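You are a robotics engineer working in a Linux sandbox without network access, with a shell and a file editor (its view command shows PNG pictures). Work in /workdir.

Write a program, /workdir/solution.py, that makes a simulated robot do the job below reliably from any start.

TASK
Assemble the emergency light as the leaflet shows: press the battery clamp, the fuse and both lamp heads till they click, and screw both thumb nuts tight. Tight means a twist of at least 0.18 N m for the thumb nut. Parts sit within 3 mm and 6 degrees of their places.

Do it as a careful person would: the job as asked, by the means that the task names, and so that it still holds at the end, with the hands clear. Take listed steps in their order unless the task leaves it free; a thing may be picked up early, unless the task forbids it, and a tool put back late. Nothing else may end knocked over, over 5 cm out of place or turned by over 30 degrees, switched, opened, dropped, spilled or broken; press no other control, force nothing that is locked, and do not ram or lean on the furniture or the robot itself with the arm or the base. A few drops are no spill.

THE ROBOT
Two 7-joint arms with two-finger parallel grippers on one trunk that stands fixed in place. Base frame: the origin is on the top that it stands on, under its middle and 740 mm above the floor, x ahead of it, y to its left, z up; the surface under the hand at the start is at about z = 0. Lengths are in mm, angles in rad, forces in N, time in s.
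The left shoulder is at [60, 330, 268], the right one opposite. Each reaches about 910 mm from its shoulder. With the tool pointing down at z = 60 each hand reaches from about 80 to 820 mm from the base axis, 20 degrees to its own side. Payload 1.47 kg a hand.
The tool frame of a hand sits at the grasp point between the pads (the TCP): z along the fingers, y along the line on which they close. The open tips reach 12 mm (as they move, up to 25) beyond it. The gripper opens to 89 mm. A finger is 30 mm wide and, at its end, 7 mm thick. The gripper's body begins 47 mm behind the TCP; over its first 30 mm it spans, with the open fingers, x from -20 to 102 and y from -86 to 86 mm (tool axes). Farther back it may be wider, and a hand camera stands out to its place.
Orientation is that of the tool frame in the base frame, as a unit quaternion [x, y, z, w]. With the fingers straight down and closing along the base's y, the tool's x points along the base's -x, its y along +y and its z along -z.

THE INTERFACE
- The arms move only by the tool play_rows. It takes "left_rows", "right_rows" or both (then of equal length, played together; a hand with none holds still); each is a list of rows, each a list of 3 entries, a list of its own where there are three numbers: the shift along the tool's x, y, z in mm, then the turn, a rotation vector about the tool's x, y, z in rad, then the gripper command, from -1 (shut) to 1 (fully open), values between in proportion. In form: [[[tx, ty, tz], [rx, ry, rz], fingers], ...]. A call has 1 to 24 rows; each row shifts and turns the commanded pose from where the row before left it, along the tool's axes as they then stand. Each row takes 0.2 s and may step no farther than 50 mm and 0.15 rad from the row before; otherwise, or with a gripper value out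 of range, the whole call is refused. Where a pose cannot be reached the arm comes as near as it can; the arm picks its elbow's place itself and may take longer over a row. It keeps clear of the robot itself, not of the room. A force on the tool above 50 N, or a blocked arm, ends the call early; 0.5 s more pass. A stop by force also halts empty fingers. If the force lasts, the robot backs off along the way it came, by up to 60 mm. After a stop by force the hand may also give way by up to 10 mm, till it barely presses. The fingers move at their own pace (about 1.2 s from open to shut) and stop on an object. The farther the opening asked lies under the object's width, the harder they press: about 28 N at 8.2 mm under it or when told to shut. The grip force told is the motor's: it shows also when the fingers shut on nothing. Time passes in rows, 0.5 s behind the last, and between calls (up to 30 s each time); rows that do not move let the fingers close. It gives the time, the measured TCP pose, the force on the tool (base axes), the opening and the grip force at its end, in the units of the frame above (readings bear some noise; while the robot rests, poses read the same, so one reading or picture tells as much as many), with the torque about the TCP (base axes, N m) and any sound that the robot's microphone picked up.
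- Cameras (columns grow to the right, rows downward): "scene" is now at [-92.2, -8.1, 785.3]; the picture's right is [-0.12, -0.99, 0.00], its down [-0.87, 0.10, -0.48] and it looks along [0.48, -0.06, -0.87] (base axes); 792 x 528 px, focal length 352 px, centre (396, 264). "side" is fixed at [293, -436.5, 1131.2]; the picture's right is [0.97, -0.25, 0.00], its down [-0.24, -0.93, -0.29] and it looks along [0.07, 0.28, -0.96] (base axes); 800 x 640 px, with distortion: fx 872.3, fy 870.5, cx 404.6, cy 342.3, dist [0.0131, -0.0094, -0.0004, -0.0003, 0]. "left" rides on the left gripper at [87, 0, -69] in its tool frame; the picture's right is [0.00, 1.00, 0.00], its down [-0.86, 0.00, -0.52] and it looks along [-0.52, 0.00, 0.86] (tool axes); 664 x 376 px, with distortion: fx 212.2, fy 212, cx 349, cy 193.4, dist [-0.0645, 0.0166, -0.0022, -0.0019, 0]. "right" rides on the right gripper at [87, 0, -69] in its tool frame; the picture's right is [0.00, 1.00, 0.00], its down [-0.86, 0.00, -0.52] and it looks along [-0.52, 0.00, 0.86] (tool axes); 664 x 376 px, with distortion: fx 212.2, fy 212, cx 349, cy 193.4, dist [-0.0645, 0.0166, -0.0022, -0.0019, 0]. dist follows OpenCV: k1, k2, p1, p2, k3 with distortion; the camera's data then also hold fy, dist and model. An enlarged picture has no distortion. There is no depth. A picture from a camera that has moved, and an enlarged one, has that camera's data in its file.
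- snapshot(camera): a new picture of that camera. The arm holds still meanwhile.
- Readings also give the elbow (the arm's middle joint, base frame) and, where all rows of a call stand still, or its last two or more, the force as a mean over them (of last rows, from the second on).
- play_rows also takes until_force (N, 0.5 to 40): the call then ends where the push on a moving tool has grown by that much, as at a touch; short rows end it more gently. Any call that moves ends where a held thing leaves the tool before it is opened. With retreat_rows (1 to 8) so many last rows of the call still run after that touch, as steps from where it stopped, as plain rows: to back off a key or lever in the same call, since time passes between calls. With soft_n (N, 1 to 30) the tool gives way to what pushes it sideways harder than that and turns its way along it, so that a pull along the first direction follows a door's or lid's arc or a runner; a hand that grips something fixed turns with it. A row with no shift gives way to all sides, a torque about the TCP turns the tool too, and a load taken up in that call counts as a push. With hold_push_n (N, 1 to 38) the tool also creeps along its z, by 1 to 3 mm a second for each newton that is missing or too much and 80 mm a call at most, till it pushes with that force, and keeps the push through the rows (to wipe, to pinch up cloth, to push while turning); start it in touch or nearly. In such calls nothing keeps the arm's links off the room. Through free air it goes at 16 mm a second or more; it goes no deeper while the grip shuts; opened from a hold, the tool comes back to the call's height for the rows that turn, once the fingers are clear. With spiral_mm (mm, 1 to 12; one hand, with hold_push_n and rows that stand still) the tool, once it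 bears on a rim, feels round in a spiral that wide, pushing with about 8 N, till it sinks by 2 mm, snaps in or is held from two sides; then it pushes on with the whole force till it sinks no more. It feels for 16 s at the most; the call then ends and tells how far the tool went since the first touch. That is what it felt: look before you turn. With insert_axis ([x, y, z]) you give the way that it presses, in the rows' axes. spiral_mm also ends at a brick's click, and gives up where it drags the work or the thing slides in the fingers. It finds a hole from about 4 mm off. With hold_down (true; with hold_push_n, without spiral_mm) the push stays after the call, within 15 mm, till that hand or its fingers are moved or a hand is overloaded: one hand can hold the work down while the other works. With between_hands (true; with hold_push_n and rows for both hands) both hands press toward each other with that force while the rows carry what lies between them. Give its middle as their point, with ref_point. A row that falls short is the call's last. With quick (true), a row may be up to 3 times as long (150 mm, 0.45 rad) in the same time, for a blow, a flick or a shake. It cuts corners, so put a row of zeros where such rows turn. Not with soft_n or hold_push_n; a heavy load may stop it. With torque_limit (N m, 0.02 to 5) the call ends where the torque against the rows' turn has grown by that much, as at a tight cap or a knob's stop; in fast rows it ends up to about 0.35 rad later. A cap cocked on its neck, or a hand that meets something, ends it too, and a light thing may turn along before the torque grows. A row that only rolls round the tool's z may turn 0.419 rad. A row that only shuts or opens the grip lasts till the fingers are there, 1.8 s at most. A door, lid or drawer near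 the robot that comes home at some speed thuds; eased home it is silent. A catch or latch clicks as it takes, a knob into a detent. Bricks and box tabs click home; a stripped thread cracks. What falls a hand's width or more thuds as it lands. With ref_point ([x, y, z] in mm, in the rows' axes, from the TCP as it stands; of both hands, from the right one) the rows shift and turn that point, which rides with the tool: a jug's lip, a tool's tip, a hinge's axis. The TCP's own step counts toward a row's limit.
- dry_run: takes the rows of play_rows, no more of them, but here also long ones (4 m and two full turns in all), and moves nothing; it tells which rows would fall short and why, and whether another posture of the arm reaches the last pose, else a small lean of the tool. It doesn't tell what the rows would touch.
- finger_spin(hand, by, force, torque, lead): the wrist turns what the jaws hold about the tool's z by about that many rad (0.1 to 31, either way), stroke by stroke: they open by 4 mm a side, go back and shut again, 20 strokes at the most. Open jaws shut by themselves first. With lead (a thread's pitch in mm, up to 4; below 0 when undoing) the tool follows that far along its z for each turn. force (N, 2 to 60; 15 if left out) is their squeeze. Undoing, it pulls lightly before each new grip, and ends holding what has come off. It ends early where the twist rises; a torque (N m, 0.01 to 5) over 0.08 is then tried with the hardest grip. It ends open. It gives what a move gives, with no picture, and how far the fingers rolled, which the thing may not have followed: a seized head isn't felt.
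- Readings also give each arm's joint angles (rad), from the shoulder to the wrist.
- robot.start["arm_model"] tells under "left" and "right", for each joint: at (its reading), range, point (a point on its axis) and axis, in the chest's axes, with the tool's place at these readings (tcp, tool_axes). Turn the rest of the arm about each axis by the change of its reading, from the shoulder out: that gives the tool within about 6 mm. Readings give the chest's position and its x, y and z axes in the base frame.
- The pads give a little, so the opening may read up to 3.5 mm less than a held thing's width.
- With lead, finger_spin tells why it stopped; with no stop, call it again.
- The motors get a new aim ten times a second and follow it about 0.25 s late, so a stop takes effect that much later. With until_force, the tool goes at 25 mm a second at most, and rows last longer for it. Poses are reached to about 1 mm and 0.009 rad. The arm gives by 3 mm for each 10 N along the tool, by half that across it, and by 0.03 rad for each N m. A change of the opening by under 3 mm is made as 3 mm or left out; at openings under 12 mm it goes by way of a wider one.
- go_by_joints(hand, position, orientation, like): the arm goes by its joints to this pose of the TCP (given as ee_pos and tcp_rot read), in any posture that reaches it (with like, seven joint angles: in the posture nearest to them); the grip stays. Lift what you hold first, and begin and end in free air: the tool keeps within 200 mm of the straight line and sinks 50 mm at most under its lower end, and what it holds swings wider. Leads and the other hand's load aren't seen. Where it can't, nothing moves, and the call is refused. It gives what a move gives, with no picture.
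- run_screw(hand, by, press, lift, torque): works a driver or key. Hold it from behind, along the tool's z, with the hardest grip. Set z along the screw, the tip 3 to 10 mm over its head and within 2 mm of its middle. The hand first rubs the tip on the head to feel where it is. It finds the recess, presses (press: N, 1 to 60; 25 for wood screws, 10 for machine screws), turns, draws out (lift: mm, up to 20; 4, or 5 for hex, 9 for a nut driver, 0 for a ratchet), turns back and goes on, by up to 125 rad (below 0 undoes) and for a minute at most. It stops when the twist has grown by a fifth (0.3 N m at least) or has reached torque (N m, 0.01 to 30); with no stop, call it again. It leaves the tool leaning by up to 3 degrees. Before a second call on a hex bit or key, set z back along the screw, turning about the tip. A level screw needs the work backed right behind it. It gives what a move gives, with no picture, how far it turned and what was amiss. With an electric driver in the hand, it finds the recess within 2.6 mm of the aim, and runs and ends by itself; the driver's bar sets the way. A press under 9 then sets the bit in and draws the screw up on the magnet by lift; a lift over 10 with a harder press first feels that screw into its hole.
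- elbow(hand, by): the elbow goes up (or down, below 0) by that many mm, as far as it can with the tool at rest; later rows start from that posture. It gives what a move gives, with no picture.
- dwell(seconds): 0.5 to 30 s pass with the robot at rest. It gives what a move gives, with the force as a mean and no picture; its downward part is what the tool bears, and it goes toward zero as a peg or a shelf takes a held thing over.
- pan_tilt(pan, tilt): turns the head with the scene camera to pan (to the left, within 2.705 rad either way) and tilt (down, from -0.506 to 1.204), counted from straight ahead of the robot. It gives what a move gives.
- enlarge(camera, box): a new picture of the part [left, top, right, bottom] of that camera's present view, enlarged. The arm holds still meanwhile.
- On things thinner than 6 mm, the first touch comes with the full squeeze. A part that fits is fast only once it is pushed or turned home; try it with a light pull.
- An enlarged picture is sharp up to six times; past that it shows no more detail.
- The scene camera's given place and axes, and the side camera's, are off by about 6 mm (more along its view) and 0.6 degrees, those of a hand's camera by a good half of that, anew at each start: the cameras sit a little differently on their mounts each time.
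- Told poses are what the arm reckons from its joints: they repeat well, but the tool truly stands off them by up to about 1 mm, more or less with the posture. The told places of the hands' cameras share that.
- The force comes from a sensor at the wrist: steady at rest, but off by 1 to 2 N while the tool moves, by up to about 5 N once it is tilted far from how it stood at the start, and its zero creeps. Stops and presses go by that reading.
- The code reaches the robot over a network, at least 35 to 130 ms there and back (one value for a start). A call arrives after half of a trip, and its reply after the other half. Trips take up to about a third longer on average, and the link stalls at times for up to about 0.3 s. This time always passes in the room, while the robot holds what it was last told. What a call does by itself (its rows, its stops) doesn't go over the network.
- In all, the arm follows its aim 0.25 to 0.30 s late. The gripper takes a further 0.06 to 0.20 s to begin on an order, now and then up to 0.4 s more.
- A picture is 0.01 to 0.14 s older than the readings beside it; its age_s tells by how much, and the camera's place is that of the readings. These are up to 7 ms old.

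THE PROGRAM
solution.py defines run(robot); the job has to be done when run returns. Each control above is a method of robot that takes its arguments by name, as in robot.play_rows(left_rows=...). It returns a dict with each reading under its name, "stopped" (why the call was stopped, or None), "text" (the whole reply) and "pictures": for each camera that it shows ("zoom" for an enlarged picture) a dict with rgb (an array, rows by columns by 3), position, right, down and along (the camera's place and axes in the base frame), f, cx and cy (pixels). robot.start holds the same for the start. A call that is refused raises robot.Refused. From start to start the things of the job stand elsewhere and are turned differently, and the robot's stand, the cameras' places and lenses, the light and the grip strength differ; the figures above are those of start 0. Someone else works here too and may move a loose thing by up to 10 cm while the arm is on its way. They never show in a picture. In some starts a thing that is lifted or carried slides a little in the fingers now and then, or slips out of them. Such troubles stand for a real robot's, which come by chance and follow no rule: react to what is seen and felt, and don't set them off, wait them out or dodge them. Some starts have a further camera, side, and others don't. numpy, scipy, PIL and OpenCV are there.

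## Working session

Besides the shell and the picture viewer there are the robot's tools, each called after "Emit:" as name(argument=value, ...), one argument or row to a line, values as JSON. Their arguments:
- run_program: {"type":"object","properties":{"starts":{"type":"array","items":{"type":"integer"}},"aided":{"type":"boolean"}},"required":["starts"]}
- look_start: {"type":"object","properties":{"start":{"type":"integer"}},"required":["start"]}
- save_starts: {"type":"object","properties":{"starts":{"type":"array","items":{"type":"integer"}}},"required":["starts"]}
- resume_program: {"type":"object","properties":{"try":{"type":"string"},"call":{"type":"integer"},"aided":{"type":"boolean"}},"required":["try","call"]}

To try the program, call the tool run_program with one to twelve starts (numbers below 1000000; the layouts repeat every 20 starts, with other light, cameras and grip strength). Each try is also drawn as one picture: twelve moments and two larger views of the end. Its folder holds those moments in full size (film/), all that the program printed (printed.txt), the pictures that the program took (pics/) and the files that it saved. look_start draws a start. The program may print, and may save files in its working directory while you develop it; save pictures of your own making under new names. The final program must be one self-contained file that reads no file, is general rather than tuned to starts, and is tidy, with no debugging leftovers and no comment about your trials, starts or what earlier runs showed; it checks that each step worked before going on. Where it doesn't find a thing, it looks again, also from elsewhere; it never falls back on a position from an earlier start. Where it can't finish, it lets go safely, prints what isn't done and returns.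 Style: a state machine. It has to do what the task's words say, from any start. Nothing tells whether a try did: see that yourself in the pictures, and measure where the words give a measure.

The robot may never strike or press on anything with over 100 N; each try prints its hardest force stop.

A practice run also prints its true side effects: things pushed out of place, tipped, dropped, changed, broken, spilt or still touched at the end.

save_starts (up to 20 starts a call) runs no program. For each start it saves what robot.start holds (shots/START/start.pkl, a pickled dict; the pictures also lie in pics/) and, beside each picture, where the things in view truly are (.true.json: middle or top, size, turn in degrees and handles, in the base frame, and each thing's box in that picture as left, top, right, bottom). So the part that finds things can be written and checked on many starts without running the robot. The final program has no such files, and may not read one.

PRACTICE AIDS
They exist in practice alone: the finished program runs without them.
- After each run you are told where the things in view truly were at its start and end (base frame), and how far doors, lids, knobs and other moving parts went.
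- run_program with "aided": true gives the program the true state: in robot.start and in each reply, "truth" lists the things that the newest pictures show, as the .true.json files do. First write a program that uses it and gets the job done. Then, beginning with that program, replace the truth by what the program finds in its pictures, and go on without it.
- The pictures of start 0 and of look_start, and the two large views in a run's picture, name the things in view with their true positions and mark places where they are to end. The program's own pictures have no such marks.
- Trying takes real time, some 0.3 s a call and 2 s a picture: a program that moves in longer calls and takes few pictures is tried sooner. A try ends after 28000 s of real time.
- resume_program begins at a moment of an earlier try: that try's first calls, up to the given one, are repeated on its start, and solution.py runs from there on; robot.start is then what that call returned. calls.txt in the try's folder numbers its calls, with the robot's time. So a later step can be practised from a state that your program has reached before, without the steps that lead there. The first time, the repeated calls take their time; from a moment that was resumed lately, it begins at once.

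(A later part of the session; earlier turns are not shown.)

```bash
cd /workdir; sed -n '1,150p' runs/006_start0/printed.txt | grep -v "rows/move p\|rows/set_gap\|go_by_joints" | cut -c1-200
```

```text
== find_housing battery #0
  spot housing [(0.7, [456.0, 46.0, 0.0], -1.53), (0.48, [338.0, 270.0, 0.0], 0.03), (0.41, [454.0, 76.0, 0.0], 1.6)] d001 3.5s
== calibrate_camera battery #3
  locate/calibrate_camera d [-2.21, 0.78, -0.13] r[0.003, 0.003, -0.038] at [453.7, 46.8, -0.1] share 0.98 n422 d002 0.7s
  locate/calibrate_camera d [-0.73, -1.66, -0.04] r[0.001, -0.001, 0.0] at [453.0, 45.1, -0.0] share 0.95 n700 d003 0.4s
  locate/calibrate_camera d [-2.53, -0.53, 0.19] r[-0.002, 0.003, 0.001] at [451.1, 46.1, 0.2] share 0.95 n447 d004 0.6s
  locate/calibrate_camera d [-2.37, -0.58, -0.04] r[-0.002, 0.002, 0.0] at [451.3, 46.0, -0.2] share 0.98 n431 d005 0.6s
  locate/calibrate_camera d [-2.51, -0.71, 0.03] r[-0.001, 0.0, 0.001] at [451.3, 45.9, 0.1] share 0.95 n463 d006 0.6s
  calibrate [-1.46, -0.03, 0.16] r[-0.002, 0.001, -0.0] [452.51, 46.45, 0.01] r[-0.0, 0.001, -1.571] 0.993
== calibrate_camera battery #13
  locate/calibrate_camera d [2.18, -2.38, -0.91] r[0.0, 0.003, -0.012] at [454.6, 44.1, -0.9] share 0.96 n445 d007 0.7s
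  locate/calibrate_camera d [0.02, 1.74, -0.92] r[-0.002, 0.005, -0.0] at [454.6, 45.8, -0.9] share 0.94 n701 d008 0.4s
  locate/calibrate_camera d [-1.96, 1.81, -1.1] r[-0.0, 0.002, -0.001] at [452.6, 45.9, -1.1] share 0.95 n420 d009 0.5s
  locate/calibrate_camera d [-2.34, 2.05, -1.19] r[-0.0, -0.0, -0.0] at [452.3, 46.1, -1.2] share 0.92 n469 d010 0.4s
  locate/calibrate_camera d [-1.24, 2.23, -0.91] r[-0.0, -0.0, 0.0] at [453.4, 46.3, -0.9] share 0.97 n397 d011 0.4s
  calibrate [0.98, 1.24, -0.39] r[-0.0, 0.001, -0.008] [453.65, 45.05, -0.01] r[-0.002, 0.002, -1.576] 0.989
== find battery #24
  spot battery [(0.51, [316.0, -317.0, 4.0], 1.5), (0.29, [331.0, -197.0, 4.0], 3.07), (0.28, [340.0, -217.0, 4.0], 1.5)] d012 0.5s
== pick battery #26
  locate/sight_part d [-0.41, 0.5, 0.06] r[-0.002, 0.001, -0.019] at [316.5, -316.6, 4.1] share 1.00 n209 d013 0.4s
   #31 t65 r rows/move{'until_force': 5} p[316.3, -316.8, 82.1] F[0.2, 0.0, 0.1] gap 37.6/0.1 
  locate/sight_part d [0.52, 0.2, -0.19] r[-0.003, 0.002, -0.0] at [316.5, -317.0, 3.8] share 0.91 n209 d014 0.2s
   #34 t70 r rows/move{'until_force': 5} p[316.2, -317.1, 50.8] F[-0.1, -0.2, 0.0] gap 37.6/0.0 
== carry battery #35
  fit/sight_held d [-0.01, 0.37, 0.24] r[-0.001, -0.002, 0.001] at [454.2, 82.8, 105.3] share 0.73 n186 d015 0.0s
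  locate/sight_held d [-0.04, 0.37, 0.28] r[-0.001, -0.003, 0.001] at [454.2, 82.9, 105.3] share 0.74 n186 d016 0.3s
  locate/sight_housing d [-0.07, 0.19, -0.09] r[-0.0, -0.0, 0.001] at [453.9, 45.1, -0.1] share 0.71 n269 d017 0.1s
  fit/sight_housing d [0.0, -0.0, -0.02] r[-0.0, -0.0, -0.0] at [453.9, 45.1, -0.1] share 0.71 n269 d018 0.0s
== insert battery #41
   #42 t85 r rows/move{'until_force': 5} p[454.2, 85.1, 79.0] F[0.1, 0.2, -1.6] gap 23.9/27.8 
  fit/sight_held d [0.02, 0.12, 0.01] r[0.003, -0.0, -0.0] at [453.7, 84.4, 32.0] share 0.61 n178 d019 0.0s
  locate/sight_held d [1.27, 0.01, -0.98] r[-0.002, -0.014, 0.001] at [453.4, 82.8, 31.0] share 0.77 n178 d020 0.2s
  locate/sight_housing d [0.1, 0.04, -0.15] r[0.0, -0.0, -0.0] at [453.9, 45.0, -0.1] share 0.86 n217 d021 0.1s
  fit/sight_housing d [0.01, 0.0, -0.03] r[0.0, -0.0, 0.0] at [453.9, 45.0, -0.2] share 0.86 n217 d022 0.0s
   #45 t90 r rows/press{'until_force': 3} p[454.2, 85.2, 64.8] F[0.3, -1.0, -1.3] gap 23.9/27.7 stopped in row 11 (right hand): TOUCH
   #46 t91 r rows/press p[454.2, 85.4, 65.0] F[0.3, -4.0, 1.5] gap 23.9/27.8 
   #47 t91 r rows/press p[454.3, 84.3, 62.9] F[2.9, -0.1, -1.0] gap 23.9/27.7 
   #48 t92 r rows/press p[454.4, 84.7, 60.6] F[1.5, -1.9, -1.3] gap 23.9/27.6 
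   #49 t93 r rows/press p[454.4, 84.5, 59.2] F[0.4, -3.2, -0.6] gap 23.9/27.9 
   #50 t94 r rows/press p[454.3, 84.6, 57.5] F[0.4, -3.4, -0.5] gap 23.9/27.6 
   #51 t95 r rows/press p[454.3, 84.6, 56.2] F[0.4, -3.3, -0.6] gap 23.9/28.2 
   #52 t96 r rows/press p[454.2, 84.4, 55.0] F[0.9, -1.6, -0.9] gap 23.9/28.0 
   #53 t96 r rows/press p[454.8, 84.4, 53.1] F[0.1, -0.5, -1.4] gap 23.9/28.2 
   #54 t97 r rows/press p[454.8, 84.0, 52.7] F[0.5, 0.5, 0.1] gap 23.9/28.0 
   #55 t98 r rows/press p[454.6, 83.9, 52.8] F[1.8, 2.6, 2.2] gap 23.9/27.8 
   #56 t99 r rows/press p[454.7, 84.0, 52.8] F[0.8, 2.2, 5.0] gap 23.9/28.2 
   #57 t100 r rows/press p[454.5, 83.9, 52.8] F[2.0, 3.0, 5.7] gap 23.9/27.6 
   #58 t100 r rows/press p[454.5, 84.0, 52.8] F[1.4, 1.9, 9.0] gap 23.9/28.2 
   #59 t101 r rows/press p[454.6, 84.0, 52.7] F[0.7, 1.7, 10.4] gap 23.9/28.0 
   #60 t102 r rows/press p[454.4, 83.9, 52.8] F[1.7, 2.5, 11.7] gap 23.9/27.7 
   #61 t103 r rows/press p[454.5, 84.0, 52.7] F[0.9, 1.4, 14.6] gap 23.9/27.6 
   #62 t104 r rows/press p[455.2, 84.3, 52.4] F[0.2, 1.3, 15.2] gap 23.9/28.1 
   #63 t105 r rows/press p[455.1, 84.3, 52.3] F[-0.3, -0.5, 16.8] gap 23.9/27.6 
   #64 t106 r rows/press p[454.9, 84.0, 52.4] F[0.7, 0.5, -1.4] gap 23.9/28.1 
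== check battery #65
  locate/sight_housing d [-0.17, -0.12, -0.07] r[-0.0, -0.0, -0.001] at [453.8, 45.2, -0.1] share 0.86 n348 d023 0.2s
  fit/sight_housing d [0.01, -0.0, -0.01] r[-0.0, -0.0, 0.0] at [453.8, 45.2, -0.1] share 0.86 n348 d024 0.0s
  fit/<genexpr> d [-0.51, -0.46, 0.61] r[-0.001, 0.008, -0.0] at [453.5, 85.7, 6.5] share 0.47 n351 d025 0.1s
  fit/<genexpr> d [-0.21, 1.03, 0.38] r[0.004, 0.005, -0.02] at [455.0, 85.4, 6.3] share 0.54 n347 d026 0.0s
  fit/<genexpr> d [-1.26, -0.43, 1.25] r[0.002, 0.015, 0.001] at [453.5, 86.4, 7.2] share 0.47 n348 d027 0.0s
The battery is in place.
== find battery clamp #71
  spot battery clamp [(0.81, [309.0, -394.0, 4.0], 1.45), (0.31, [266.0, -437.0, 4.0], 2.91), (0.31, [321.0, -433.0, 4.0], 1.58)] d028 0.4s
== pick battery clamp #74
  locate/sight_part d [-1.06, 0.63, 0.35] r[-0.002, 0.001, 0.027] at [309.7, -393.0, 4.4] share 0.82 n188 d029 0.3s
   #79 t127 r rows/move{'until_force': 5} p[309.3, -392.9, 69.2] F[0.3, -0.2, 0.2] gap 46.4/0.0 
  locate/sight_part d [0.27, 0.18, 0.44] r[-0.003, 0.001, 0.0] at [309.8, -393.2, 4.4] share 0.93 n184 d030 0.3s
   #82 t132 r rows/move{'until_force': 5} p[309.6, -393.1, 39.9] F[0.3, -0.3, 0.3] gap 46.4/0.1 
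== carry battery clamp #83
  fit/sight_held d [0.02, 0.38, 0.4] r[-0.002, 0.005, -0.001] at [454.5, 83.3, 105.2] share 0.81 n165 d031 0.0s
  locate/sight_held d [0.69, 0.43, -0.12] r[-0.002, 0.036, 0.001] at [454.5, 83.3, 104.7] share 0.88 n167 d032 0.3s
  locate/sight_housing d [0.11, 0.02, -0.03] r[-0.0, 0.0, 0.0] at [453.8, 45.0, -0.0] share 0.91 n516 d033 0.2s
  fit/sight_housing d [-0.04, 0.01, -0.01] r[0.0, -0.0, 0.0] at [453.8, 45.1, -0.0] share 0.91 n287 d034 0.0s
== insert battery clamp #89
   #90 t146 r rows/move{'until_force': 5} p[453.3, 85.0, 96.3] F[0.5, -0.4, 0.2] gap 32.8/27.9 
  fit/sight_held d [0.06, 0.17, -0.08] r[-0.002, -0.002, 0.0] at [452.9, 84.1, 60.2] share 0.95 n165 d035 0.0s
  locate/sight_housing d [0.16, -0.04, -0.0] r[-0.0, 0.0, 0.001] at [453.8, 44.9, -0.0] share 0.87 n408 d036 0.2s
  fit/sight_housing d [-0.06, -0.03, -0.01] r[0.0, -0.0, -0.0] at [453.7, 45.0, -0.0] share 0.90 n219 d037 0.0s
   #93 t150 r rows/press{'until_force': 3} p[453.8, 85.3, 85.4] F[0.0, 0.1, 0.4] gap 32.8/28.0 stopped in row 8 (right hand): TOUCH
   #94 t151 r rows/press p[453.9, 85.4, 85.4] F[-0.4, -0.7, 2.2] gap 32.8/28.0 
   #95 t152 r rows/press p[453.6, 85.1, 85.4] F[0.6, 0.9, 3.6] gap 32.8/28.3 
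   #96 t153 r rows/press p[453.4, 85.0, 85.4] F[1.6, 0.7, 4.7] gap 32.8/27.8 
   #97 t154 r rows/press p[453.3, 85.0, 85.3] F[0.5, -0.4, 8.0] gap 32.8/27.9 
   #98 t154 r rows/press p[453.3, 85.0, 85.3] F[-0.1, -1.0, 9.7] gap 32.8/28.2 
   #99 t155 r rows/press p[453.6, 85.0, 85.2] F[-0.5, -0.6, 12.2] gap 32.8/28.7 
   #100 t156 r rows/press p[453.6, 85.0, 85.2] F[0.0, -0.9, 13.5] gap 32.8/28.2 
   #101 t157 r rows/press p[453.5, 85.0, 85.2] F[-0.2, -0.5, 15.9] gap 32.8/28.0 
   #102 t158 r rows/press p[453.7, 85.0, 85.1] F[-0.7, -1.0, 17.5] gap 32.8/28.0 
   #103 t159 r rows/press p[453.6, 85.0, 85.1] F[0.1, -0.6, 19.5] gap 32.8/27.7 
   #104 t160 r rows/press p[453.5, 85.0, 84.9] F[0.5, -1.0, 20.9] gap 32.8/28.2 
   #105 t160 r rows/press p[453.3, 85.0, 84.9] F[0.4, -0.3, 21.8] gap 32.8/28.0 
   #106 t161 r rows/press p[453.5, 85.1, 84.7] F[-0.5, -1.4, 24.8] gap 32.8/27.8 
   #107 t162 r rows/press p[453.7, 85.1, 84.6] F[-0.5, -0.7, 25.9] gap 32.8/28.5 
   #108 t163 r rows/press p[453.7, 85.0, 84.5] F[0.7, 0.5, 26.2] gap 32.8/28.2 
   #109 t164 r rows/press p[453.9, 85.0, 84.3] F[0.6, 0.2, 27.7] gap 33.2/27.7 
   #110 t164 r rows/press p[454.1, 85.0, 84.1] F[1.2, -0.6, 28.6] gap 33.2/27.9 
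   #111 t165 r rows/press p[454.3, 85.0, 84.1] F[1.6, -0.3, 28.6] gap 33.2/27.8 
   #112 t166 r rows/press p[454.3, 85.1, 83.9] F[1.6, -1.0, 30.2] gap 33.2/28.2 
   #113 t168 r rows/press p[454.5, 84.4, 84.0] F[0.1, -0.3, 0.1] gap 33.2/27.8 
Trouble in insert: the battery clamp stops 26.2 mm short
== back_off battery clamp #113
== carry battery clamp #113
  fit/sight_held d [0.11, 0.05, 0.47] r[0.005, -0.003, -0.001] at [452.9, 84.1, 105.1] share 0.94 n165 d038 0.0s
  locate/sight_housing d [-0.09, 0.05, -0.01] r[0.0, 0.0, -0.001] at [453.8, 45.1, -0.0] share 0.89 n516 d039 0.2s
  fit/sight_housing d [-0.04, 0.01, -0.01] r[-0.0, -0.0, 0.0] at [453.8, 45.1, -0.0] share 0.91 n287 d040 0.0s
```

```bash
cd /workdir; ls; wc -l src/*.py dev/*.py; cat build.sh; cat src/p00_head.py src/p10_geom.py src/p15_parts.py
```

```text
build.sh
dev
pics
runs
shots
solution.py
src
start0
tmp
   11 src/p00_head.py
  192 src/p10_geom.py
  165 src/p15_parts.py
  139 src/p20_view.py
  187 src/p25_fit.py
  199 src/p30_hand.py
  433 src/p40_job.py
   56 dev/adjust.py
   93 dev/base.py
   36 dev/cam.py
   90 dev/exp1.py
   70 dev/geo_house.py
   53 dev/geo_parts.py
   66 dev/hooks.py
   33 dev/lib.py
    9 dev/sheet.py
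   15 dev/t_reach.py
    9 dev/t_spot.py
   33 dev/tri1.py
 1889 total
#!/bin/bash
cd /workdir
if [ "$1" = final ]; then cat src/p*.py > solution.py; else cat src/p*.py dev/hooks.py "$@" > solution.py; fi
python3 -c "import ast;ast.parse(open('/workdir/solution.py').read())" && wc -l solution.py
import itertools
import math
import re
from types import SimpleNamespace

import cv2
import numpy as np
from scipy.optimize import least_squares
from scipy.spatial.transform import Rotation


# ---------------------------------------------------------------- geometry

def pose(p=(0, 0, 0), R=None):
    T = np.eye(4)
    T[:3, 3] = p
    if R is not None:
        T[:3, :3] = R
    return T


def rot(v):
    return cv2.Rodrigues(np.asarray(v, float))[0]


def rotvec(R):
    return Rotation.from_matrix(R[:3, :3]).as_rotvec()


def flat(x, y, z, yaw=0.0):
    """Pose of something upright."""
    return pose((x, y, z), rot((0, 0, yaw)))


def twist(v):
    """Pose from a shift (first three numbers) and a rotation vector."""
    return pose(v[:3], rot(v[3:6]))


def inv(T):
    return pose(-T[:3, :3].T @ T[:3, 3], T[:3, :3].T)


def apply(T, P):
    return np.asarray(P, float) @ T[:3, :3].T + T[:3, 3]


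def yaw_of(T):
    return math.atan2(T[1, 0], T[0, 0])


def tilt_of(T):
    return math.acos(min(1.0, max(-1.0, T[2, 2])))


def wrap(a, period=2 * math.pi):
    return (a + period / 2) % period - period / 2


def raised(T, height):
    return pose(T[:3, 3] + (0, 0, height), T[:3, :3])


def corners(T, sx, sy, z0, z1):
    return apply(T, list(itertools.product((-sx / 2, sx / 2), (-sy / 2, sy / 2), (z0, z1))))


def unit(v):
    return v / np.maximum(np.linalg.norm(v, axis=-1, keepdims=True), 1e-9)


class Shape:
    """Edge samples of a rigid thing, and the solids that can hide edges."""

    def __init__(self, spacing=2.0):
        self.spacing = spacing
        self.rows, self.boxes, self.drums = [], [], []
        self._table = None

    def _add(self, points, tangents, radius=0.0, side=0.0, n1=(0, 0, 0), n2=(0, 0, 0), weight=1.0):
        row = np.zeros((len(points), 15))
        row[:, :3], row[:, 3:6] = points, tangents
        row[:, 6], row[:, 7], row[:, 8:11], row[:, 11:14], row[:, 14] = radius, side, n1, n2, weight
        self.rows.append(row)
        self._table = None

    def _steps(self, length, least=3):
        n = max(least, int(round(length / self.spacing)))
        return (np.arange(n) + 0.5) / n

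    def line(self, a, b, **kw):
        a, b = np.array(a, float), np.array(b, float)
        t = self._steps(np.linalg.norm(b - a))[:, None]
        self._add(a + (b - a) * t, unit(b - a), **kw)

    def rect(self, x, y, z, sx, sy, **kw):
        c = [(x - sx / 2, y - sy / 2, z), (x + sx / 2, y - sy / 2, z),
             (x + sx / 2, y + sy / 2, z), (x - sx / 2, y + sy / 2, z)]
        for i in range(4):
            self.line(c[i], c[(i + 1) % 4], **kw)

    def ring(self, x, y, z, r, **kw):
        a = 2 * math.pi * self._steps(2 * math.pi * r, 12)
        zero = np.zeros_like(a)
        self._add(np.stack([x + r * np.cos(a), y + r * np.sin(a), z + zero], 1),
                  np.stack([-np.sin(a), np.cos(a), zero], 1), **kw)

    def solid(self, x, y, z0, z1, sx, sy):
        self.boxes.append(((x - sx / 2, y - sy / 2, z0), (x + sx / 2, y + sy / 2, z1)))

    def box(self, x, y, z0, z1, sx, sy, fillet=0.0, foot=True, weight=1.0):
        self.solid(x, y, z0, z1, sx, sy)
        middle = np.array([x, y, (z0 + z1) / 2])
        half = np.array([sx, sy, z1 - z0]) / 2 - fillet
        axes = np.eye(3)
        for k in range(3):
            i, j = (k + 1) % 3, (k + 2) % 3
            for si, sj in itertools.product((-1, 1), repeat=2):
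                n1, n2 = si * axes[i], sj * axes[j]
                if foot or n1[2] + n2[2] >= 0:
                    c = middle + n1 * half[i] + n2 * half[j]
                    self.line(c - axes[k] * half[k], c + axes[k] * half[k],
                              radius=fillet, n1=n1, n2=n2, weight=weight)

    def drum(self, x, y, z0, z1, r0, r1=None, outline=True, weight=1.0):
        """A cylinder or cone along z, with its two outline edges."""
        r1 = r0 if r1 is None else r1
        self.drums.append((x, y, z0, z1, min(r0, r1)))
        if outline:
            t = self._steps(z1 - z0)
            centres = np.stack([x + 0 * t, y + 0 * t, z0 + (z1 - z0) * t], 1)
            for side in (-1, 1):
                self._add(centres, (0, 0, 1), radius=r0 + (r1 - r0) * t, side=side,
                          n1=((r1 - r0) / (z1 - z0), 0, 0), weight=weight)

    def include(self, other, shift=(0, 0, 0), weight=1.0):
        """Take in another shape, shifted."""
        for row in other.rows:
            row = row.copy()
            row[:, :3] += shift
            row[:, 14] *= weight
            self.rows.append(row)
        self.boxes += [(np.add(lo, shift), np.add(hi, shift)) for lo, hi in other.boxes]
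        self.drums += [(x + shift[0], y + shift[1], z0 + shift[2], z1 + shift[2], r)
                       for x, y, z0, z1, r in other.drums]
        self._table = None
        return self

    def edges(self, eye):
        """Points, tangents and weights of the edges as seen from eye (in the thing's frame)."""
        if self._table is None:
            self._table = np.concatenate(self.rows)
        e = self._table
        P, T, r, side, weight = e[:, :3].copy(), e[:, 3:6].copy(), e[:, 6], e[:, 7], e[:, 14].copy()
        to_eye = eye - P
        along = np.sum(to_eye * T, 1)
        across = to_eye - along[:, None] * T
        dist = np.maximum(np.linalg.norm(across, axis=1), 1e-6)
        toward = across / dist[:, None]
        sideways = np.cross(T, toward)
        k = np.flatnonzero(side != 0)
        if len(k):
            slope = e[k, 8]
            c = (r[k] + slope * along[k]) / dist[k]
            weight[k[np.abs(c) > 0.95]] = 0
            c = np.clip(c, -0.95, 0.95)
            m = toward[k] * c[:, None] + sideways[k] * (side[k] * np.sqrt(1 - c * c))[:, None]
            P[k] += m * r[k, None]
            T[k] = unit(T[k] + m * slope[:, None])
        k = np.flatnonzero((side == 0) & np.any(e[:, 11:14] != 0, axis=1))
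        if len(k):
            n1, n2 = e[k, 8:11], e[k, 11:14]
            f1, f2 = np.sum(n1 * toward[k], 1), np.sum(n2 * toward[k], 1)
            out = unit(n1 + n2)
            m = sideways[k] * np.sign(np.sum(sideways[k] * out, 1))[:, None]
            crease = (f1 > 0) & (f2 > 0)
            m[crease] = out[crease]
            P[k] += m * r[k, None]
            weight[k[crease]] *= np.where(np.minimum(f1, f2)[crease] > 0.15, 0.4, 0.0)
            weight[k[(f1 <= 0) & (f2 <= 0)]] = 0
        return P, T, weight

    def hides(self, P, eye, grow):
        """Which points lie behind a solid, the solids being grown by so many mm."""
        d = eye - P
        d = np.where(np.abs(d) < 1e-9, 1e-9, d)
        hidden = np.zeros(len(P), bool)
        for lo, hi in self.boxes:
            a, b = (np.array(lo) - grow - P) / d, (np.array(hi) + grow - P) / d
            enter, leave = np.minimum(a, b).max(1), np.maximum(a, b).min(1)
            hidden |= np.maximum(enter, 0) < np.minimum(leave, 1)
        for x, y, z0, z1, r in self.drums:
            o = P[:, :2] - (x, y)
            A, B = np.sum(d[:, :2] ** 2, 1), np.sum(o * d[:, :2], 1)
            disc = B * B - A * (np.sum(o * o, 1) - (r + grow) ** 2)
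            root = np.sqrt(np.maximum(disc, 0))
            a, b = (z0 - grow - P[:, 2]) / d[:, 2], (z1 + grow - P[:, 2]) / d[:, 2]
            enter = np.maximum((-B - root) / A, np.minimum(a, b))
            leave = np.minimum((-B + root) / A, np.maximum(a, b))
            hidden |= (disc > 0) & (np.maximum(enter, 0) < np.minimum(leave, 1))
        return hidden


# ---------------------------------------------------------------- the kit
# Each thing's frame has its origin in the middle of its foot, x along the housing, z up.

WALL_TOP, STUD_X, STUD_TOP, SOCKET_X, SOCKET_TOP = 30.0, 82.0, 74.0, 128.0, 40.0
TRAY_FLOOR = 4.0


def housing_shape():
    s = Shape(3.0)
    s.rect(0, 0, WALL_TOP, 310, 90.15)
    s.rect(0, 0, WALL_TOP, 304, 84.2)
    s.solid(0, 0, 0, 5, 310, 90)
    for k in (-1, 1):
        s.solid(0, k * 43.5, 0, WALL_TOP, 310, 3)
        s.solid(k * 153.5, 0, 0, WALL_TOP, 3, 90)
        s.drum(k * SOCKET_X, 0, 6, SOCKET_TOP - 1, 9.85)
        s.ring(k * SOCKET_X, 0, 6, 9.85, weight=0.5)
        s.ring(k * SOCKET_X, 0, SOCKET_TOP, 7.35, weight=0.5)
        s.drum(k * STUD_X, 0, 6, 60, 2.9, outline=False)
        s.drum(k * STUD_X, 0, 60, STUD_TOP - 1, 2.9, weight=0.5)
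        s.ring(k * STUD_X, 0, STUD_TOP, 2.0, weight=0.5)
        s.solid(-40, k * 15.4, 0, 22, 65.8, 3)
        s.solid(-40 + k * 31.4, 0, 0, 22, 3, 33.8)
        s.ring(41 + k * 21, -19, 12, 4.8)
    s.rect(-40, 0, 22, 65.8, 33.8)
    s.rect(-40, 0, 22, 60.1, 28.1)
    s.rect(-40, 0, 6.1, 65.8, 33.8, weight=0.5)
    s.drum(0, 0, 6, 30, 7.93)
    s.ring(0, 0, 30, 7.93)
    s.ring(0, 0, 30, 5.5)
    s.rect(41, 19, 11.9, 47.8, 6)
    return s


def battery_shape():
    s = Shape(1.5)
    s.box(0, 0, 0, 43.8, 55.75, 23.65, 0.9)
    for k in (-1, 1):
        s.rect(k * 20, 0, 44.7, 8.2, 6.2)
    return s


def clamp_shape():
    s = Shape(1.5)
    s.box(0, 0, 28.4, 31.4, 16, 33, 0.6, foot=False)
    for k in (-1, 1):
        s.box(0, k * 14.55, 0, 28.4, 16, 3.9, 0.6)
    return s


def board_shape():
    s = Shape(1.5)
    s.box(0, 0, 0, 2, 55.9, 49.85, foot=False)
    s.box(0, 12, 2, 27.9, 25.8, 17.9, 0.5, foot=False)
    s.box(0, 12, 6.7, 23.2, 13.4, 21, 1.0, weight=0.3)
    s.box(0, -16, 2, 12.1, 22.6, 10)
    s.rect(0, -16, 12.1, 18.6, 6.1)
    for k in (-1, 1):
        s.ring(k * 21, -19, 2, 2.5)
    return s


def fuse_shape(whole):
    s = Shape(0.6)
    s.box(0, 0, 7, 20.5, 18.9, 5.1, 0.35)
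    if whole:
        for k in (-1, 1):
            s.box(k * 4.6, 0, 0, 7, 4.8, 0.8, weight=0.5)
    return s


def plunger_shape(whole):
    s = Shape(1.0)
    s.drum(0, 0, 14, 45, 5.95)
    s.drum(0, 0, 45, 48, 5.95, 4.2)
    s.ring(0, 0, 48, 4.2, weight=0.6)
    if whole:
        s.drum(0, 0, 1, 14, 4.0)
        s.drum(0, 0, 0, 1, 3.2, outline=False)
        s.ring(0, 0, 0, 3.2)
    return s


def cover_shape():
    s = Shape(3.0)
    s.box(0, 0, 0, 9, 317.2, 97.3, foot=False)
    s.box(0, 0, 9, 35, 190, 55.9)
    s.ring(0, 0, 35, 7.05)
    for k in (-1, 1):
        s.ring(k * STUD_X, 0, 35, 3.5)
        s.ring(k * SOCKET_X, 0, 9, 11.05)
    return s


def nut_shape():
    s = Shape(1.0)
    s.ring(0, 0, 14.1, 3.15)
    s.ring(0, 0, 14.1, 11.75, weight=0.5)
    s.drum(0, 0, 4, 13, 12.6, weight=0.5)
    s.ring(0, 0, 4, 12.5, weight=0.4)
    return s


def lamp_shape(whole):
    s = Shape(1.5)
    s.ring(0, 0, 56.1, 26.05)
    s.ring(0, 0, 57.05, 22.45)
    s.ring(0, 0, 58.3, 6.77)
    s.drum(0, 0, 43, 56.1, 26.05)
    s.drum(0, 0, 33, 43, 21, 26, outline=False)
    s.drum(0, 0, 15, 33, 10, outline=False)
    if whole:
        s.drum(0, 0, 1, 15, 5.8)
        s.drum(0, 0, 0, 1, 5.0, outline=False)
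        s.ring(0, 0, 0, 5.0, weight=2.0)
    return s


def tip_reach(gap):
    """How far the finger tips stand beyond the TCP at an opening (they swing on 55 mm links)."""
    return math.sqrt(55.0 ** 2 - (gap / 2 - 9.0) ** 2) - 30.0


def gripper_shape(gap):
    s, tip = Shape(), tip_reach(gap)
    for k in (-1, 1):
        s.solid(0, k * (gap / 2 + 4.6), tip - 16, tip, 24, 7)
        s.solid(0, k * (gap / 2 + 7.1), tip - 45, tip - 12, 31, 12)
        s.solid(0, k * (gap / 2 + 31), -70, tip - 36, 40, 60)
    s.solid(0, 0, -120, -47, 80, 150)
    return s


def patch_of(z, xs, ys):
    return [(x, y, z) for x in xs for y in ys]


def kind(name, shape, box, turns, colour, patch, grip=None, whole=None, floor=TRAY_FLOOR):
    """A kind of thing. box: its size; turns: how often it looks alike in a full turn (0: round);
    patch: points that have its colour; grip: width, depth below its top and y of the grip;
    whole: its shape with the end that a holder hides; floor: the height at which it is laid out."""
    width, depth, grip_y = grip or (0, 0, 0)
    return SimpleNamespace(name=name, shape=shape, whole=whole or shape, box=box, size=max(box[:2]), top=box[2],
                           turns=turns, colour=colour, patch=patch, width=width, depth=depth, grip_y=grip_y,
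                           floor=floor)


HOUSING = kind("housing", housing_shape(), (310, 90, WALL_TOP), 1, "grey",
               patch_of(6, (-105, -50, 40, 100), (-8, 8)), floor=0.0)
BATTERY = kind("battery", battery_shape(), (56, 24, 44), 2, "black",
               patch_of(44, (-10, 0, 10), (-7, 0, 7)), (24, 22, 0))
CLAMP = kind("battery clamp", clamp_shape(), (16, 33, 31.4), 2, "orange",
             patch_of(31, (-4, 4), (-11, 0, 11)), (33, 19, 0))
BOARD = kind("charger board", board_shape(), (56, 50, 28), 1, "green",
             patch_of(2, (-25, -16, 16, 25), (-10, -5)), (20, 14, 12))
FUSE = kind("fuse", fuse_shape(False), (19, 5, 20.5), 2, "blue",
            patch_of(20.5, (-6, -2, 2, 6), (0,)), (5, 10.5, 0), fuse_shape(True))
PLUNGER = kind("test plunger", plunger_shape(False), (12, 12, 48), 0, "red",
               patch_of(47, (-2, 2), (-2, 2)), (12, 15, 0), plunger_shape(True), TRAY_FLOOR + 1)
COVER = kind("cover", cover_shape(), (317, 97, 35), 2, "white",
             patch_of(35, (-60, -30, 30, 60), (-8, 8)), (56, 20, 0), floor=0.0)
NUT = kind("thumb nut", nut_shape(), (26, 26, 14), 0, "black",
           patch_of(14, (-6, 6), (-6, 6)), (25, 10, 0))
LAMP = kind("lamp head", lamp_shape(False), (52, 52, 57), 0, "yellow",
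            patch_of(58, (-3, 3), (-3, 3)), (52, 17, 0), lamp_shape(True))
```

```bash
cd /workdir; cat src/p20_view.py src/p25_fit.py
```

```text
# ---------------------------------------------------------------- pictures

class View:
    """One picture, the pose of its camera and the things known to stand in the way."""

    def __init__(self, picture, correction=None, blockers=()):
        self.rgb = np.asarray(picture["rgb"])
        self.h, self.w = self.rgb.shape[:2]
        axes = np.array([picture["right"], picture["down"], picture["along"]], float).T
        self.told = pose(picture["position"], Rotation.from_matrix(axes).as_matrix())
        self.T = self.told if correction is None else self.told @ correction
        self.f = np.array([picture["f"], picture.get("fy", picture["f"])], float)
        self.c = np.array([picture["cx"], picture["cy"]], float) - 0.5
        self.dist = picture.get("dist")
        self.blockers = list(blockers)
        self._smooth, self._fields = {}, {}

    @property
    def eye(self):
        return self.T[:3, 3]

    def pixels(self, Q):
        """Pixels of points given in the camera's frame."""
        z = np.maximum(Q[..., 2], 1.0)
        x, y = Q[..., 0] / z, Q[..., 1] / z
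        if self.dist is not None:
            k1, k2, p1, p2, k3 = self.dist
            r2 = np.minimum(x * x + y * y, 5.0)
            s = 1 + r2 * (k1 + r2 * (k2 + r2 * k3))
            x, y = (x * s + 2 * p1 * x * y + p2 * (r2 + 2 * x * x),
                    y * s + p1 * (r2 + 2 * y * y) + 2 * p2 * x * y)
        return np.stack([x, y], -1) * self.f + self.c

    def project(self, P):
        return self.pixels(apply(inv(self.T), P))

    def inside(self, uv, margin=2):
        return ((uv[..., 0] > margin) & (uv[..., 0] < self.w - 1 - margin)
                & (uv[..., 1] > margin) & (uv[..., 1] < self.h - 1 - margin))

    def scale(self, P):
        """Pixels per mm at a point."""
        return self.f[0] / max(20.0, float((np.asarray(P) - self.eye) @ self.T[:3, 2]))

    def smooth(self, sigma):
        if sigma not in self._smooth:
            self._smooth[sigma] = cv2.GaussianBlur(self.rgb.astype(np.float32), (0, 0), sigma)
        return self._smooth[sigma]

    def field(self, sigma):
        if sigma not in self._fields:
            self._fields[sigma] = edge_field(self.smooth(sigma), sigma)
        return self._fields[sigma]

    def blocked(self, P, grow=1.0):
        hidden = np.zeros(len(P), bool)
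        for shape, T in self.blockers:
            back = inv(T)
            hidden |= shape.hides(apply(back, P), apply(back, self.eye), grow)
        return hidden

    def edges(self, shape, T):
        """The edges of a shape at pose T that show: points (its frame), pixels, normals, weights."""
        eye = apply(inv(T), self.eye)
        P, tangent, weight = shape.edges(eye)
        world = apply(T, P)
        uv = self.project(world)
        step = self.project(apply(T, P + 0.2 * tangent)) - uv
        normal = unit(step)[:, ::-1] * (1, -1)
        keep = (weight > 0) & self.inside(uv, 4) & ((world - self.eye) @ self.T[:3, 2] > 15)
        keep &= np.linalg.norm(step, axis=1) > 0.05 * self.scale(T[:3, 3])
        k = np.flatnonzero(keep)
        k = k[~shape.hides(P[k], eye, -0.35)]
        k = k[~self.blocked(world[k])]
        return SimpleNamespace(index=k, P=P[k], uv=uv[k], normal=normal[k], weight=weight[k])

    def find_edges(self, uv, normal, reach):
        """Offset along each normal to the likeliest edge within reach pixels, and its strength."""
        if len(uv) == 0:
            return np.zeros(0), np.zeros(0)
        step = max(0.5, reach / 12)
        n = int(math.ceil(reach / step)) + 2
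        s = np.arange(-n, n + 1) * step
        image = self.smooth(1.0 if reach < 10 else 1.5)
        tangent = normal[:, ::-1] * (1, -1)
        profile = 0
        for t in (-3.0, -1.5, 0.0, 1.5, 3.0):
            at = ((uv + t * tangent)[:, None] + s[None, :, None] * normal[:, None]).astype(np.float32)
            profile = profile + cv2.remap(image, at[..., 0], at[..., 1], cv2.INTER_LINEAR,
                                          borderMode=cv2.BORDER_REPLICATE) / 5
        level = 40 + (profile[:, 2:] + profile[:, :-2]).mean(2) / 2
        g = np.linalg.norm(profile[:, 2:] - profile[:, :-2], axis=2) / (2 * step) * np.sqrt(120 / level)
        left, middle, right, s = g[:, :-2], g[:, 1:-1], g[:, 2:], s[2:-2]
        merit = np.where((middle >= left) & (middle > right), np.sqrt(middle), 0) * np.exp(-(s / reach) ** 2)
        best, rows = merit.argmax(1), np.arange(len(uv))
        a, b, c = left[rows, best], middle[rows, best], right[rows, best]
        shift = np.clip((c - a) / np.maximum(2 * (2 * b - a - c), 1e-6), -0.5, 0.5)
        return s[best] + shift * step, np.where(merit[rows, best] > 0, b, 0.0)


def edge_field(image, sigma):
    """Direction of the colour edge at each pixel, as a doubled angle; length 1 at a clear edge."""
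    gx = cv2.Sobel(image, cv2.CV_32F, 1, 0, scale=1 / 8)
    gy = cv2.Sobel(image, cv2.CV_32F, 0, 1, scale=1 / 8)
    xx, xy, yy = (gx * gx).sum(2), (gx * gy).sum(2), (gy * gy).sum(2)
    floor = ((5 + 0.06 * image.mean(2)) / (sigma + 0.7)) ** 2
    return np.dstack([xx - yy, 2 * xy]) / (xx + yy + floor)[..., None]


def doubled(normal):
    return np.stack([normal[..., 0] ** 2 - normal[..., 1] ** 2, 2 * normal[..., 0] * normal[..., 1]], -1)


def agreement(view, shape, T, moves, sigma, most=260):
    """How well the picture's edges agree with the shape at each pose T @ move (1 at best)."""
    e = view.edges(shape, T)
    if len(e.P) < 8:
        return np.zeros(len(moves))
    k = np.unique(np.linspace(0, len(e.P) - 1, most).astype(int))
    P, want, weight = e.P[k], doubled(e.normal[k]), e.weight[k]
    field, scores = view.field(sigma), []
    for part in np.array_split(inv(view.T) @ T @ moves, 1 + len(moves) // 1500):
        Q = np.einsum("mij,nj->mni", part[:, :3, :3], P) + part[:, None, :3, 3]
        uv = view.pixels(Q).astype(np.float32)
        got = cv2.remap(field, uv[..., 0], uv[..., 1], cv2.INTER_LINEAR)
        scores.append(np.sum(got * want, -1) @ weight / weight.sum())
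    return np.concatenate(scores)


def grid(spans, steps):
    """All small moves (shift, rotation vector) on a grid of the given half widths."""
    axes = [np.linspace(-s, s, 2 * int(math.ceil(s / d)) + 1) if s > 0 else np.zeros(1)
            for s, d in zip(spans, steps)]
    v = np.stack(np.meshgrid(*axes, indexing="ij"), -1).reshape(-1, 6)
    moves = np.tile(np.eye(4), (len(v), 1, 1))
    moves[:, :3, 3], moves[:, :3, :3] = v[:, :3], Rotation.from_rotvec(v[:, 3:]).as_matrix()
    return moves


def colour_match(rgb, colour):
    """Likeness (0 to 1) of pixels to a named colour, lenient to brightness and colour cast."""
    hsv = cv2.cvtColor(np.asarray(rgb, np.float32) / 255, cv2.COLOR_RGB2HSV)
    hue, sat, val = hsv[..., 0], hsv[..., 1], hsv[..., 2]

    def ramp(x, zero, one):
        return np.clip((x - zero) / (one - zero), 0, 1)

    if colour == "black":
        return ramp(sat, 0.5, 0.3) * ramp(val, 0.65, 0.45)
    if colour == "grey":
        return ramp(sat, 0.4, 0.25)
    if colour == "white":
        return ramp(sat, 0.4, 0.25) * ramp(val, 0.25, 0.45)
    middle, spread, pale = {"orange": (22, 14, 0.5), "red": (358, 16, 0.4), "yellow": (52, 18, 0.3),
                            "green": (135, 45, 0.22), "blue": (222, 20, 0.55)}[colour]
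    return ramp(np.abs(wrap(hue - middle, 360)), 1.6 * spread, 0.8 * spread) * ramp(sat, pale - 0.18, pale)


def colour_at(view, thing, T):
    """How well the thing's telltale patch has its colour at pose T (1 where none of it shows)."""
    P = apply(T, thing.patch)
    uv = view.project(P)
    k = view.inside(uv) & ~view.blocked(P) & ~thing.shape.hides(
        np.array(thing.patch, float) + (0, 0, 1), apply(inv(T), view.eye), 0.0)
    if not k.any():
        return 1.0
    u, v = np.round(uv[k]).astype(int).T
    return float(colour_match(view.smooth(1.5)[v, u][None], thing.colour).mean())


def spot(view, thing, rest, region, count=3):
    """Best guesses (score, pose) for a thing lying at pose `rest` up to a level shift and turn."""
    cell = 2.0 if thing.size > 100 else 1.0
    pad = int(thing.size * 0.75 / cell) + 12
    x0, x1, y0, y1 = region
    nx, ny = int((x1 - x0) / cell), int((y1 - y0) / cell)
    X, Y = np.meshgrid(x0 + cell * np.arange(-pad, nx + pad), y0 + cell * np.arange(-pad, ny + pad))
    eye = apply(inv(rest), (0, 0, 5000))
    P, tangent, weight = thing.shape.edges(eye)
    k = (weight > 0) & ~thing.shape.hides(P, eye, -0.35)
    P, tangent, weight = apply(rest, P[k]), tangent[k] @ rest[:3, :3].T, weight[k]
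    k = np.flatnonzero(np.abs(tangent[:, 2]) < 0.6)
    k = k[np.unique(np.linspace(0, len(k) - 1, 90).astype(int))]
    P, normal, weight = P[k], unit(tangent[k, :2])[:, ::-1] * (1, -1), weight[k] / weight[k].sum()
    patch = apply(rest, thing.patch)

    def plan(z):
        uv = view.project(np.dstack([X, Y, np.full_like(X, z)])).astype(np.float32)
        return cv2.remap(view.smooth(0.6), uv[..., 0], uv[..., 1], cv2.INTER_LINEAR), view.inside(uv)

    fields, levels = {}, np.round(P[:, 2] / 3) * 3
    for z in np.unique(levels):
        image, seen = plan(P[levels == z, 2].mean())
        seen = cv2.erode(seen.astype(np.uint8), np.ones((7, 7), np.uint8))
        field = edge_field(cv2.GaussianBlur(image, (0, 0), 0.9), 0.9) * seen[..., None]
        fields[z] = [cv2.GaussianBlur(np.ascontiguousarray(field[..., i]), (0, 0), 0.7) for i in (0, 1)]
    colours = colour_match(plan(patch[:, 2].mean())[0], thing.colour)

    def window(image, p):
        i, j = pad + int(round(p[1] / cell)), pad + int(round(p[0] / cell))
        return image[i:i + ny, j:j + nx]

    upright = tilt_of(rest) < 0.1
    period = 2 * math.pi / thing.turns if upright and thing.turns else 0.0 if upright else 2 * math.pi
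    step = min(0.2, 4 * cell / thing.size)
    best, best_yaw = np.full((ny, nx), -1, np.float32), np.zeros((ny, nx), np.float32)
    for yaw in np.arange(0, period, step) if period else (0.0,):
        R = rot((0, 0, yaw))
        edge = np.zeros((ny, nx), np.float32)
        for p, d, w, z in zip(P @ R.T, doubled(normal @ R[:2, :2].T), weight, levels):
            for i in (0, 1):
                edge = cv2.scaleAdd(window(fields[z][i], p), float(w * d[i]), edge)
        score = edge * (0.25 + 0.75 * sum(window(colours, p) for p in patch @ R.T) / len(patch))
        best_yaw[score > best] = yaw
        best = np.maximum(best, score)
    guesses = []
    for _ in range(count):
        i, j = np.unravel_index(best.argmax(), best.shape)
        guesses.append((float(best[i, j]), flat(x0 + cell * j, y0 + cell * i, 0, best_yaw[i, j]) @ rest))
        cv2.circle(best, (int(j), int(i)), int(min(30, max(10, thing.size / 3)) / cell), -1, -1)
    return guesses


def fit(views, shape, T, frame, loose, start=None, reaches=(6, 4, 3)):
    """Fit a pose to the edges. It may differ from T by about `loose` (shift, turn) along and about
    the axes of `frame`. Gives the pose and the share of the shape's edges that were found,
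    counting the poorer of the picture's two directions."""
    loose, local = np.maximum(np.array(loose, float), 1e-6), inv(frame) @ T
    x = np.zeros(6)
    if start is not None:
        D = inv(frame) @ start @ inv(local)
        x = np.r_[D[:3, 3], rotvec(D)]

    def at(x):
        return frame @ twist(x) @ local

    for reach in reaches:
        seen = []
        for view in views:
            e = view.edges(shape, at(x))
            offset, strength = view.find_edges(e.uv, e.normal, reach)
            k = strength > 1.8
            seen.append((view, e.P[k], e.uv[k] + offset[k, None] * e.normal[k], e.normal[k],
                         e.weight[k] * np.minimum(1, strength[k] / 6)))

        def misses(x):
            return np.concatenate([np.sum((v.project(apply(at(x), P)) - uv) * n, 1) for v, P, uv, n, _ in seen])

        weight = np.concatenate([s[4] for s in seen])
        r = misses(x)
        J = np.stack([(misses(x + d * np.eye(6)[i]) - r) / d for i, d in enumerate([0.01] * 3 + [1e-4] * 3)], 1)
        step = np.zeros(6)
        for width in (reach / 2, reach / 3, 1.0, 1.0, 1.0):
            w = weight / (1 + ((r + J @ step) / width) ** 2) ** 2 / 8
            step = -np.linalg.solve(J.T @ (J * w[:, None]) + np.diag(loose ** -2), J.T @ (w * r) + x / loose ** 2)
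        x = x + step
    found, total, count = np.zeros(2), np.zeros(2), 0
    for view in views:
        e = view.edges(shape, at(x))
        offset, strength = view.find_edges(e.uv, e.normal, 4)
        near = np.abs(offset) < 0.9 + 0.12 * view.scale(frame[:3, 3])
        weight = e.weight[:, None] * e.normal ** 2
        found += (near * np.clip((strength - 1.5) / 2, 0, 1)) @ weight
        total, count = total + weight.sum(0), count + len(offset)
    overall = found.sum() / max(total.sum(), 1e-9)
    return SimpleNamespace(T=at(x), share=float(np.min((found + 2 * overall) / (total + 2))), count=count)


def search(view, shape, T, frame, spans, size, keep=3):
    """Poses near T (within `spans` along and about the axes of `frame`) that suit the picture best."""
    local, scale = inv(frame) @ T, view.scale(frame[:3, 3])
    lever = np.array([1, 1, 1] + [size / 2] * 3)
    spans = np.array(spans, float) * lever
    step = 2.0 / scale
    while np.prod(2 * np.ceil(spans / step) + 1) > 9000:
        step *= 1.15
    poses = [frame]
    while True:
        sigma = min((1.5, 2.5, 4.0, 6.0, 9.0, 14.0), key=lambda s: abs(s - 0.55 * step * scale))
        moves, scored = grid(spans / lever, step / lever), []
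        for F in poses:
            scores = agreement(view, shape, F @ local, inv(local) @ moves @ local, sigma)
            scored += [(scores[i], F @ moves[i]) for i in np.argsort(-scores)[:40]]
        poses = []
        for _, F in sorted(scored, key=lambda s: -s[0]):
            apart = (np.abs(np.r_[D[:3, 3], rotvec(D)] * lever).max() for D in (inv(G) @ F for G in poses))
            if len(poses) < keep and all(a > 1.5 * step for a in apart):
                poses.append(F)
        if step * scale < 3.0:
            return [F @ local for F in poses]
        spans, step = np.where(spans > 0, step, 0), step / 2


def locate(view, shape, T, frame, spans, loose, size):
    """Search around T, then fit; gives the best result."""
    return max((fit([view], shape, T, frame, loose, start) for start in search(view, shape, T, frame, spans, size)),
               key=lambda f: f.share)


def calibrate(views, poses):
    """Where a hand's camera truly sits, from views of the housing (seen at `poses`) from all round.
    Gives the correction to the camera's told pose, the housing's pose and the share of edges that fit."""
    loose = np.array([6, 6, 6, 0.02, 0.02, 0.02, 10, 10, 0.5, 0.002, 0.002, 0.05])
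    T0, x = flat(*poses[0][:2, 3], 0, yaw_of(poses[0])), np.zeros(12)
    for reach in (3, 5, 3):
        seen = []
        for view, T in zip(views, poses):
            e = view.edges(HOUSING.shape, T)
            offset, strength = view.find_edges(e.uv, e.normal, reach)
            k = strength > 2.5
            seen.append((view, e.P[k], e.uv[k] + offset[k, None] * e.normal[k], e.normal[k], np.sqrt(e.weight[k])))

        def misses(x):
            return np.concatenate([
                w * np.sum((v.pixels(apply(inv(v.told @ twist(x[:6])) @ T0 @ twist(x[6:]), P)) - uv) * n, 1)
                for v, P, uv, n, w in seen])

        for width in (10.0, 1.0):
            x = least_squares(lambda x: np.r_[misses(x) / 4, x / loose], x, x_scale=loose,
                              loss="soft_l1", f_scale=width / 4).x
        poses = [T0 @ twist(x[6:])] * len(views)
        for view in views:
            view.T = view.told @ twist(x[:6])
    return twist(x[:6]), poses[0], float(np.mean(np.abs(misses(x)) < 1.5))
```

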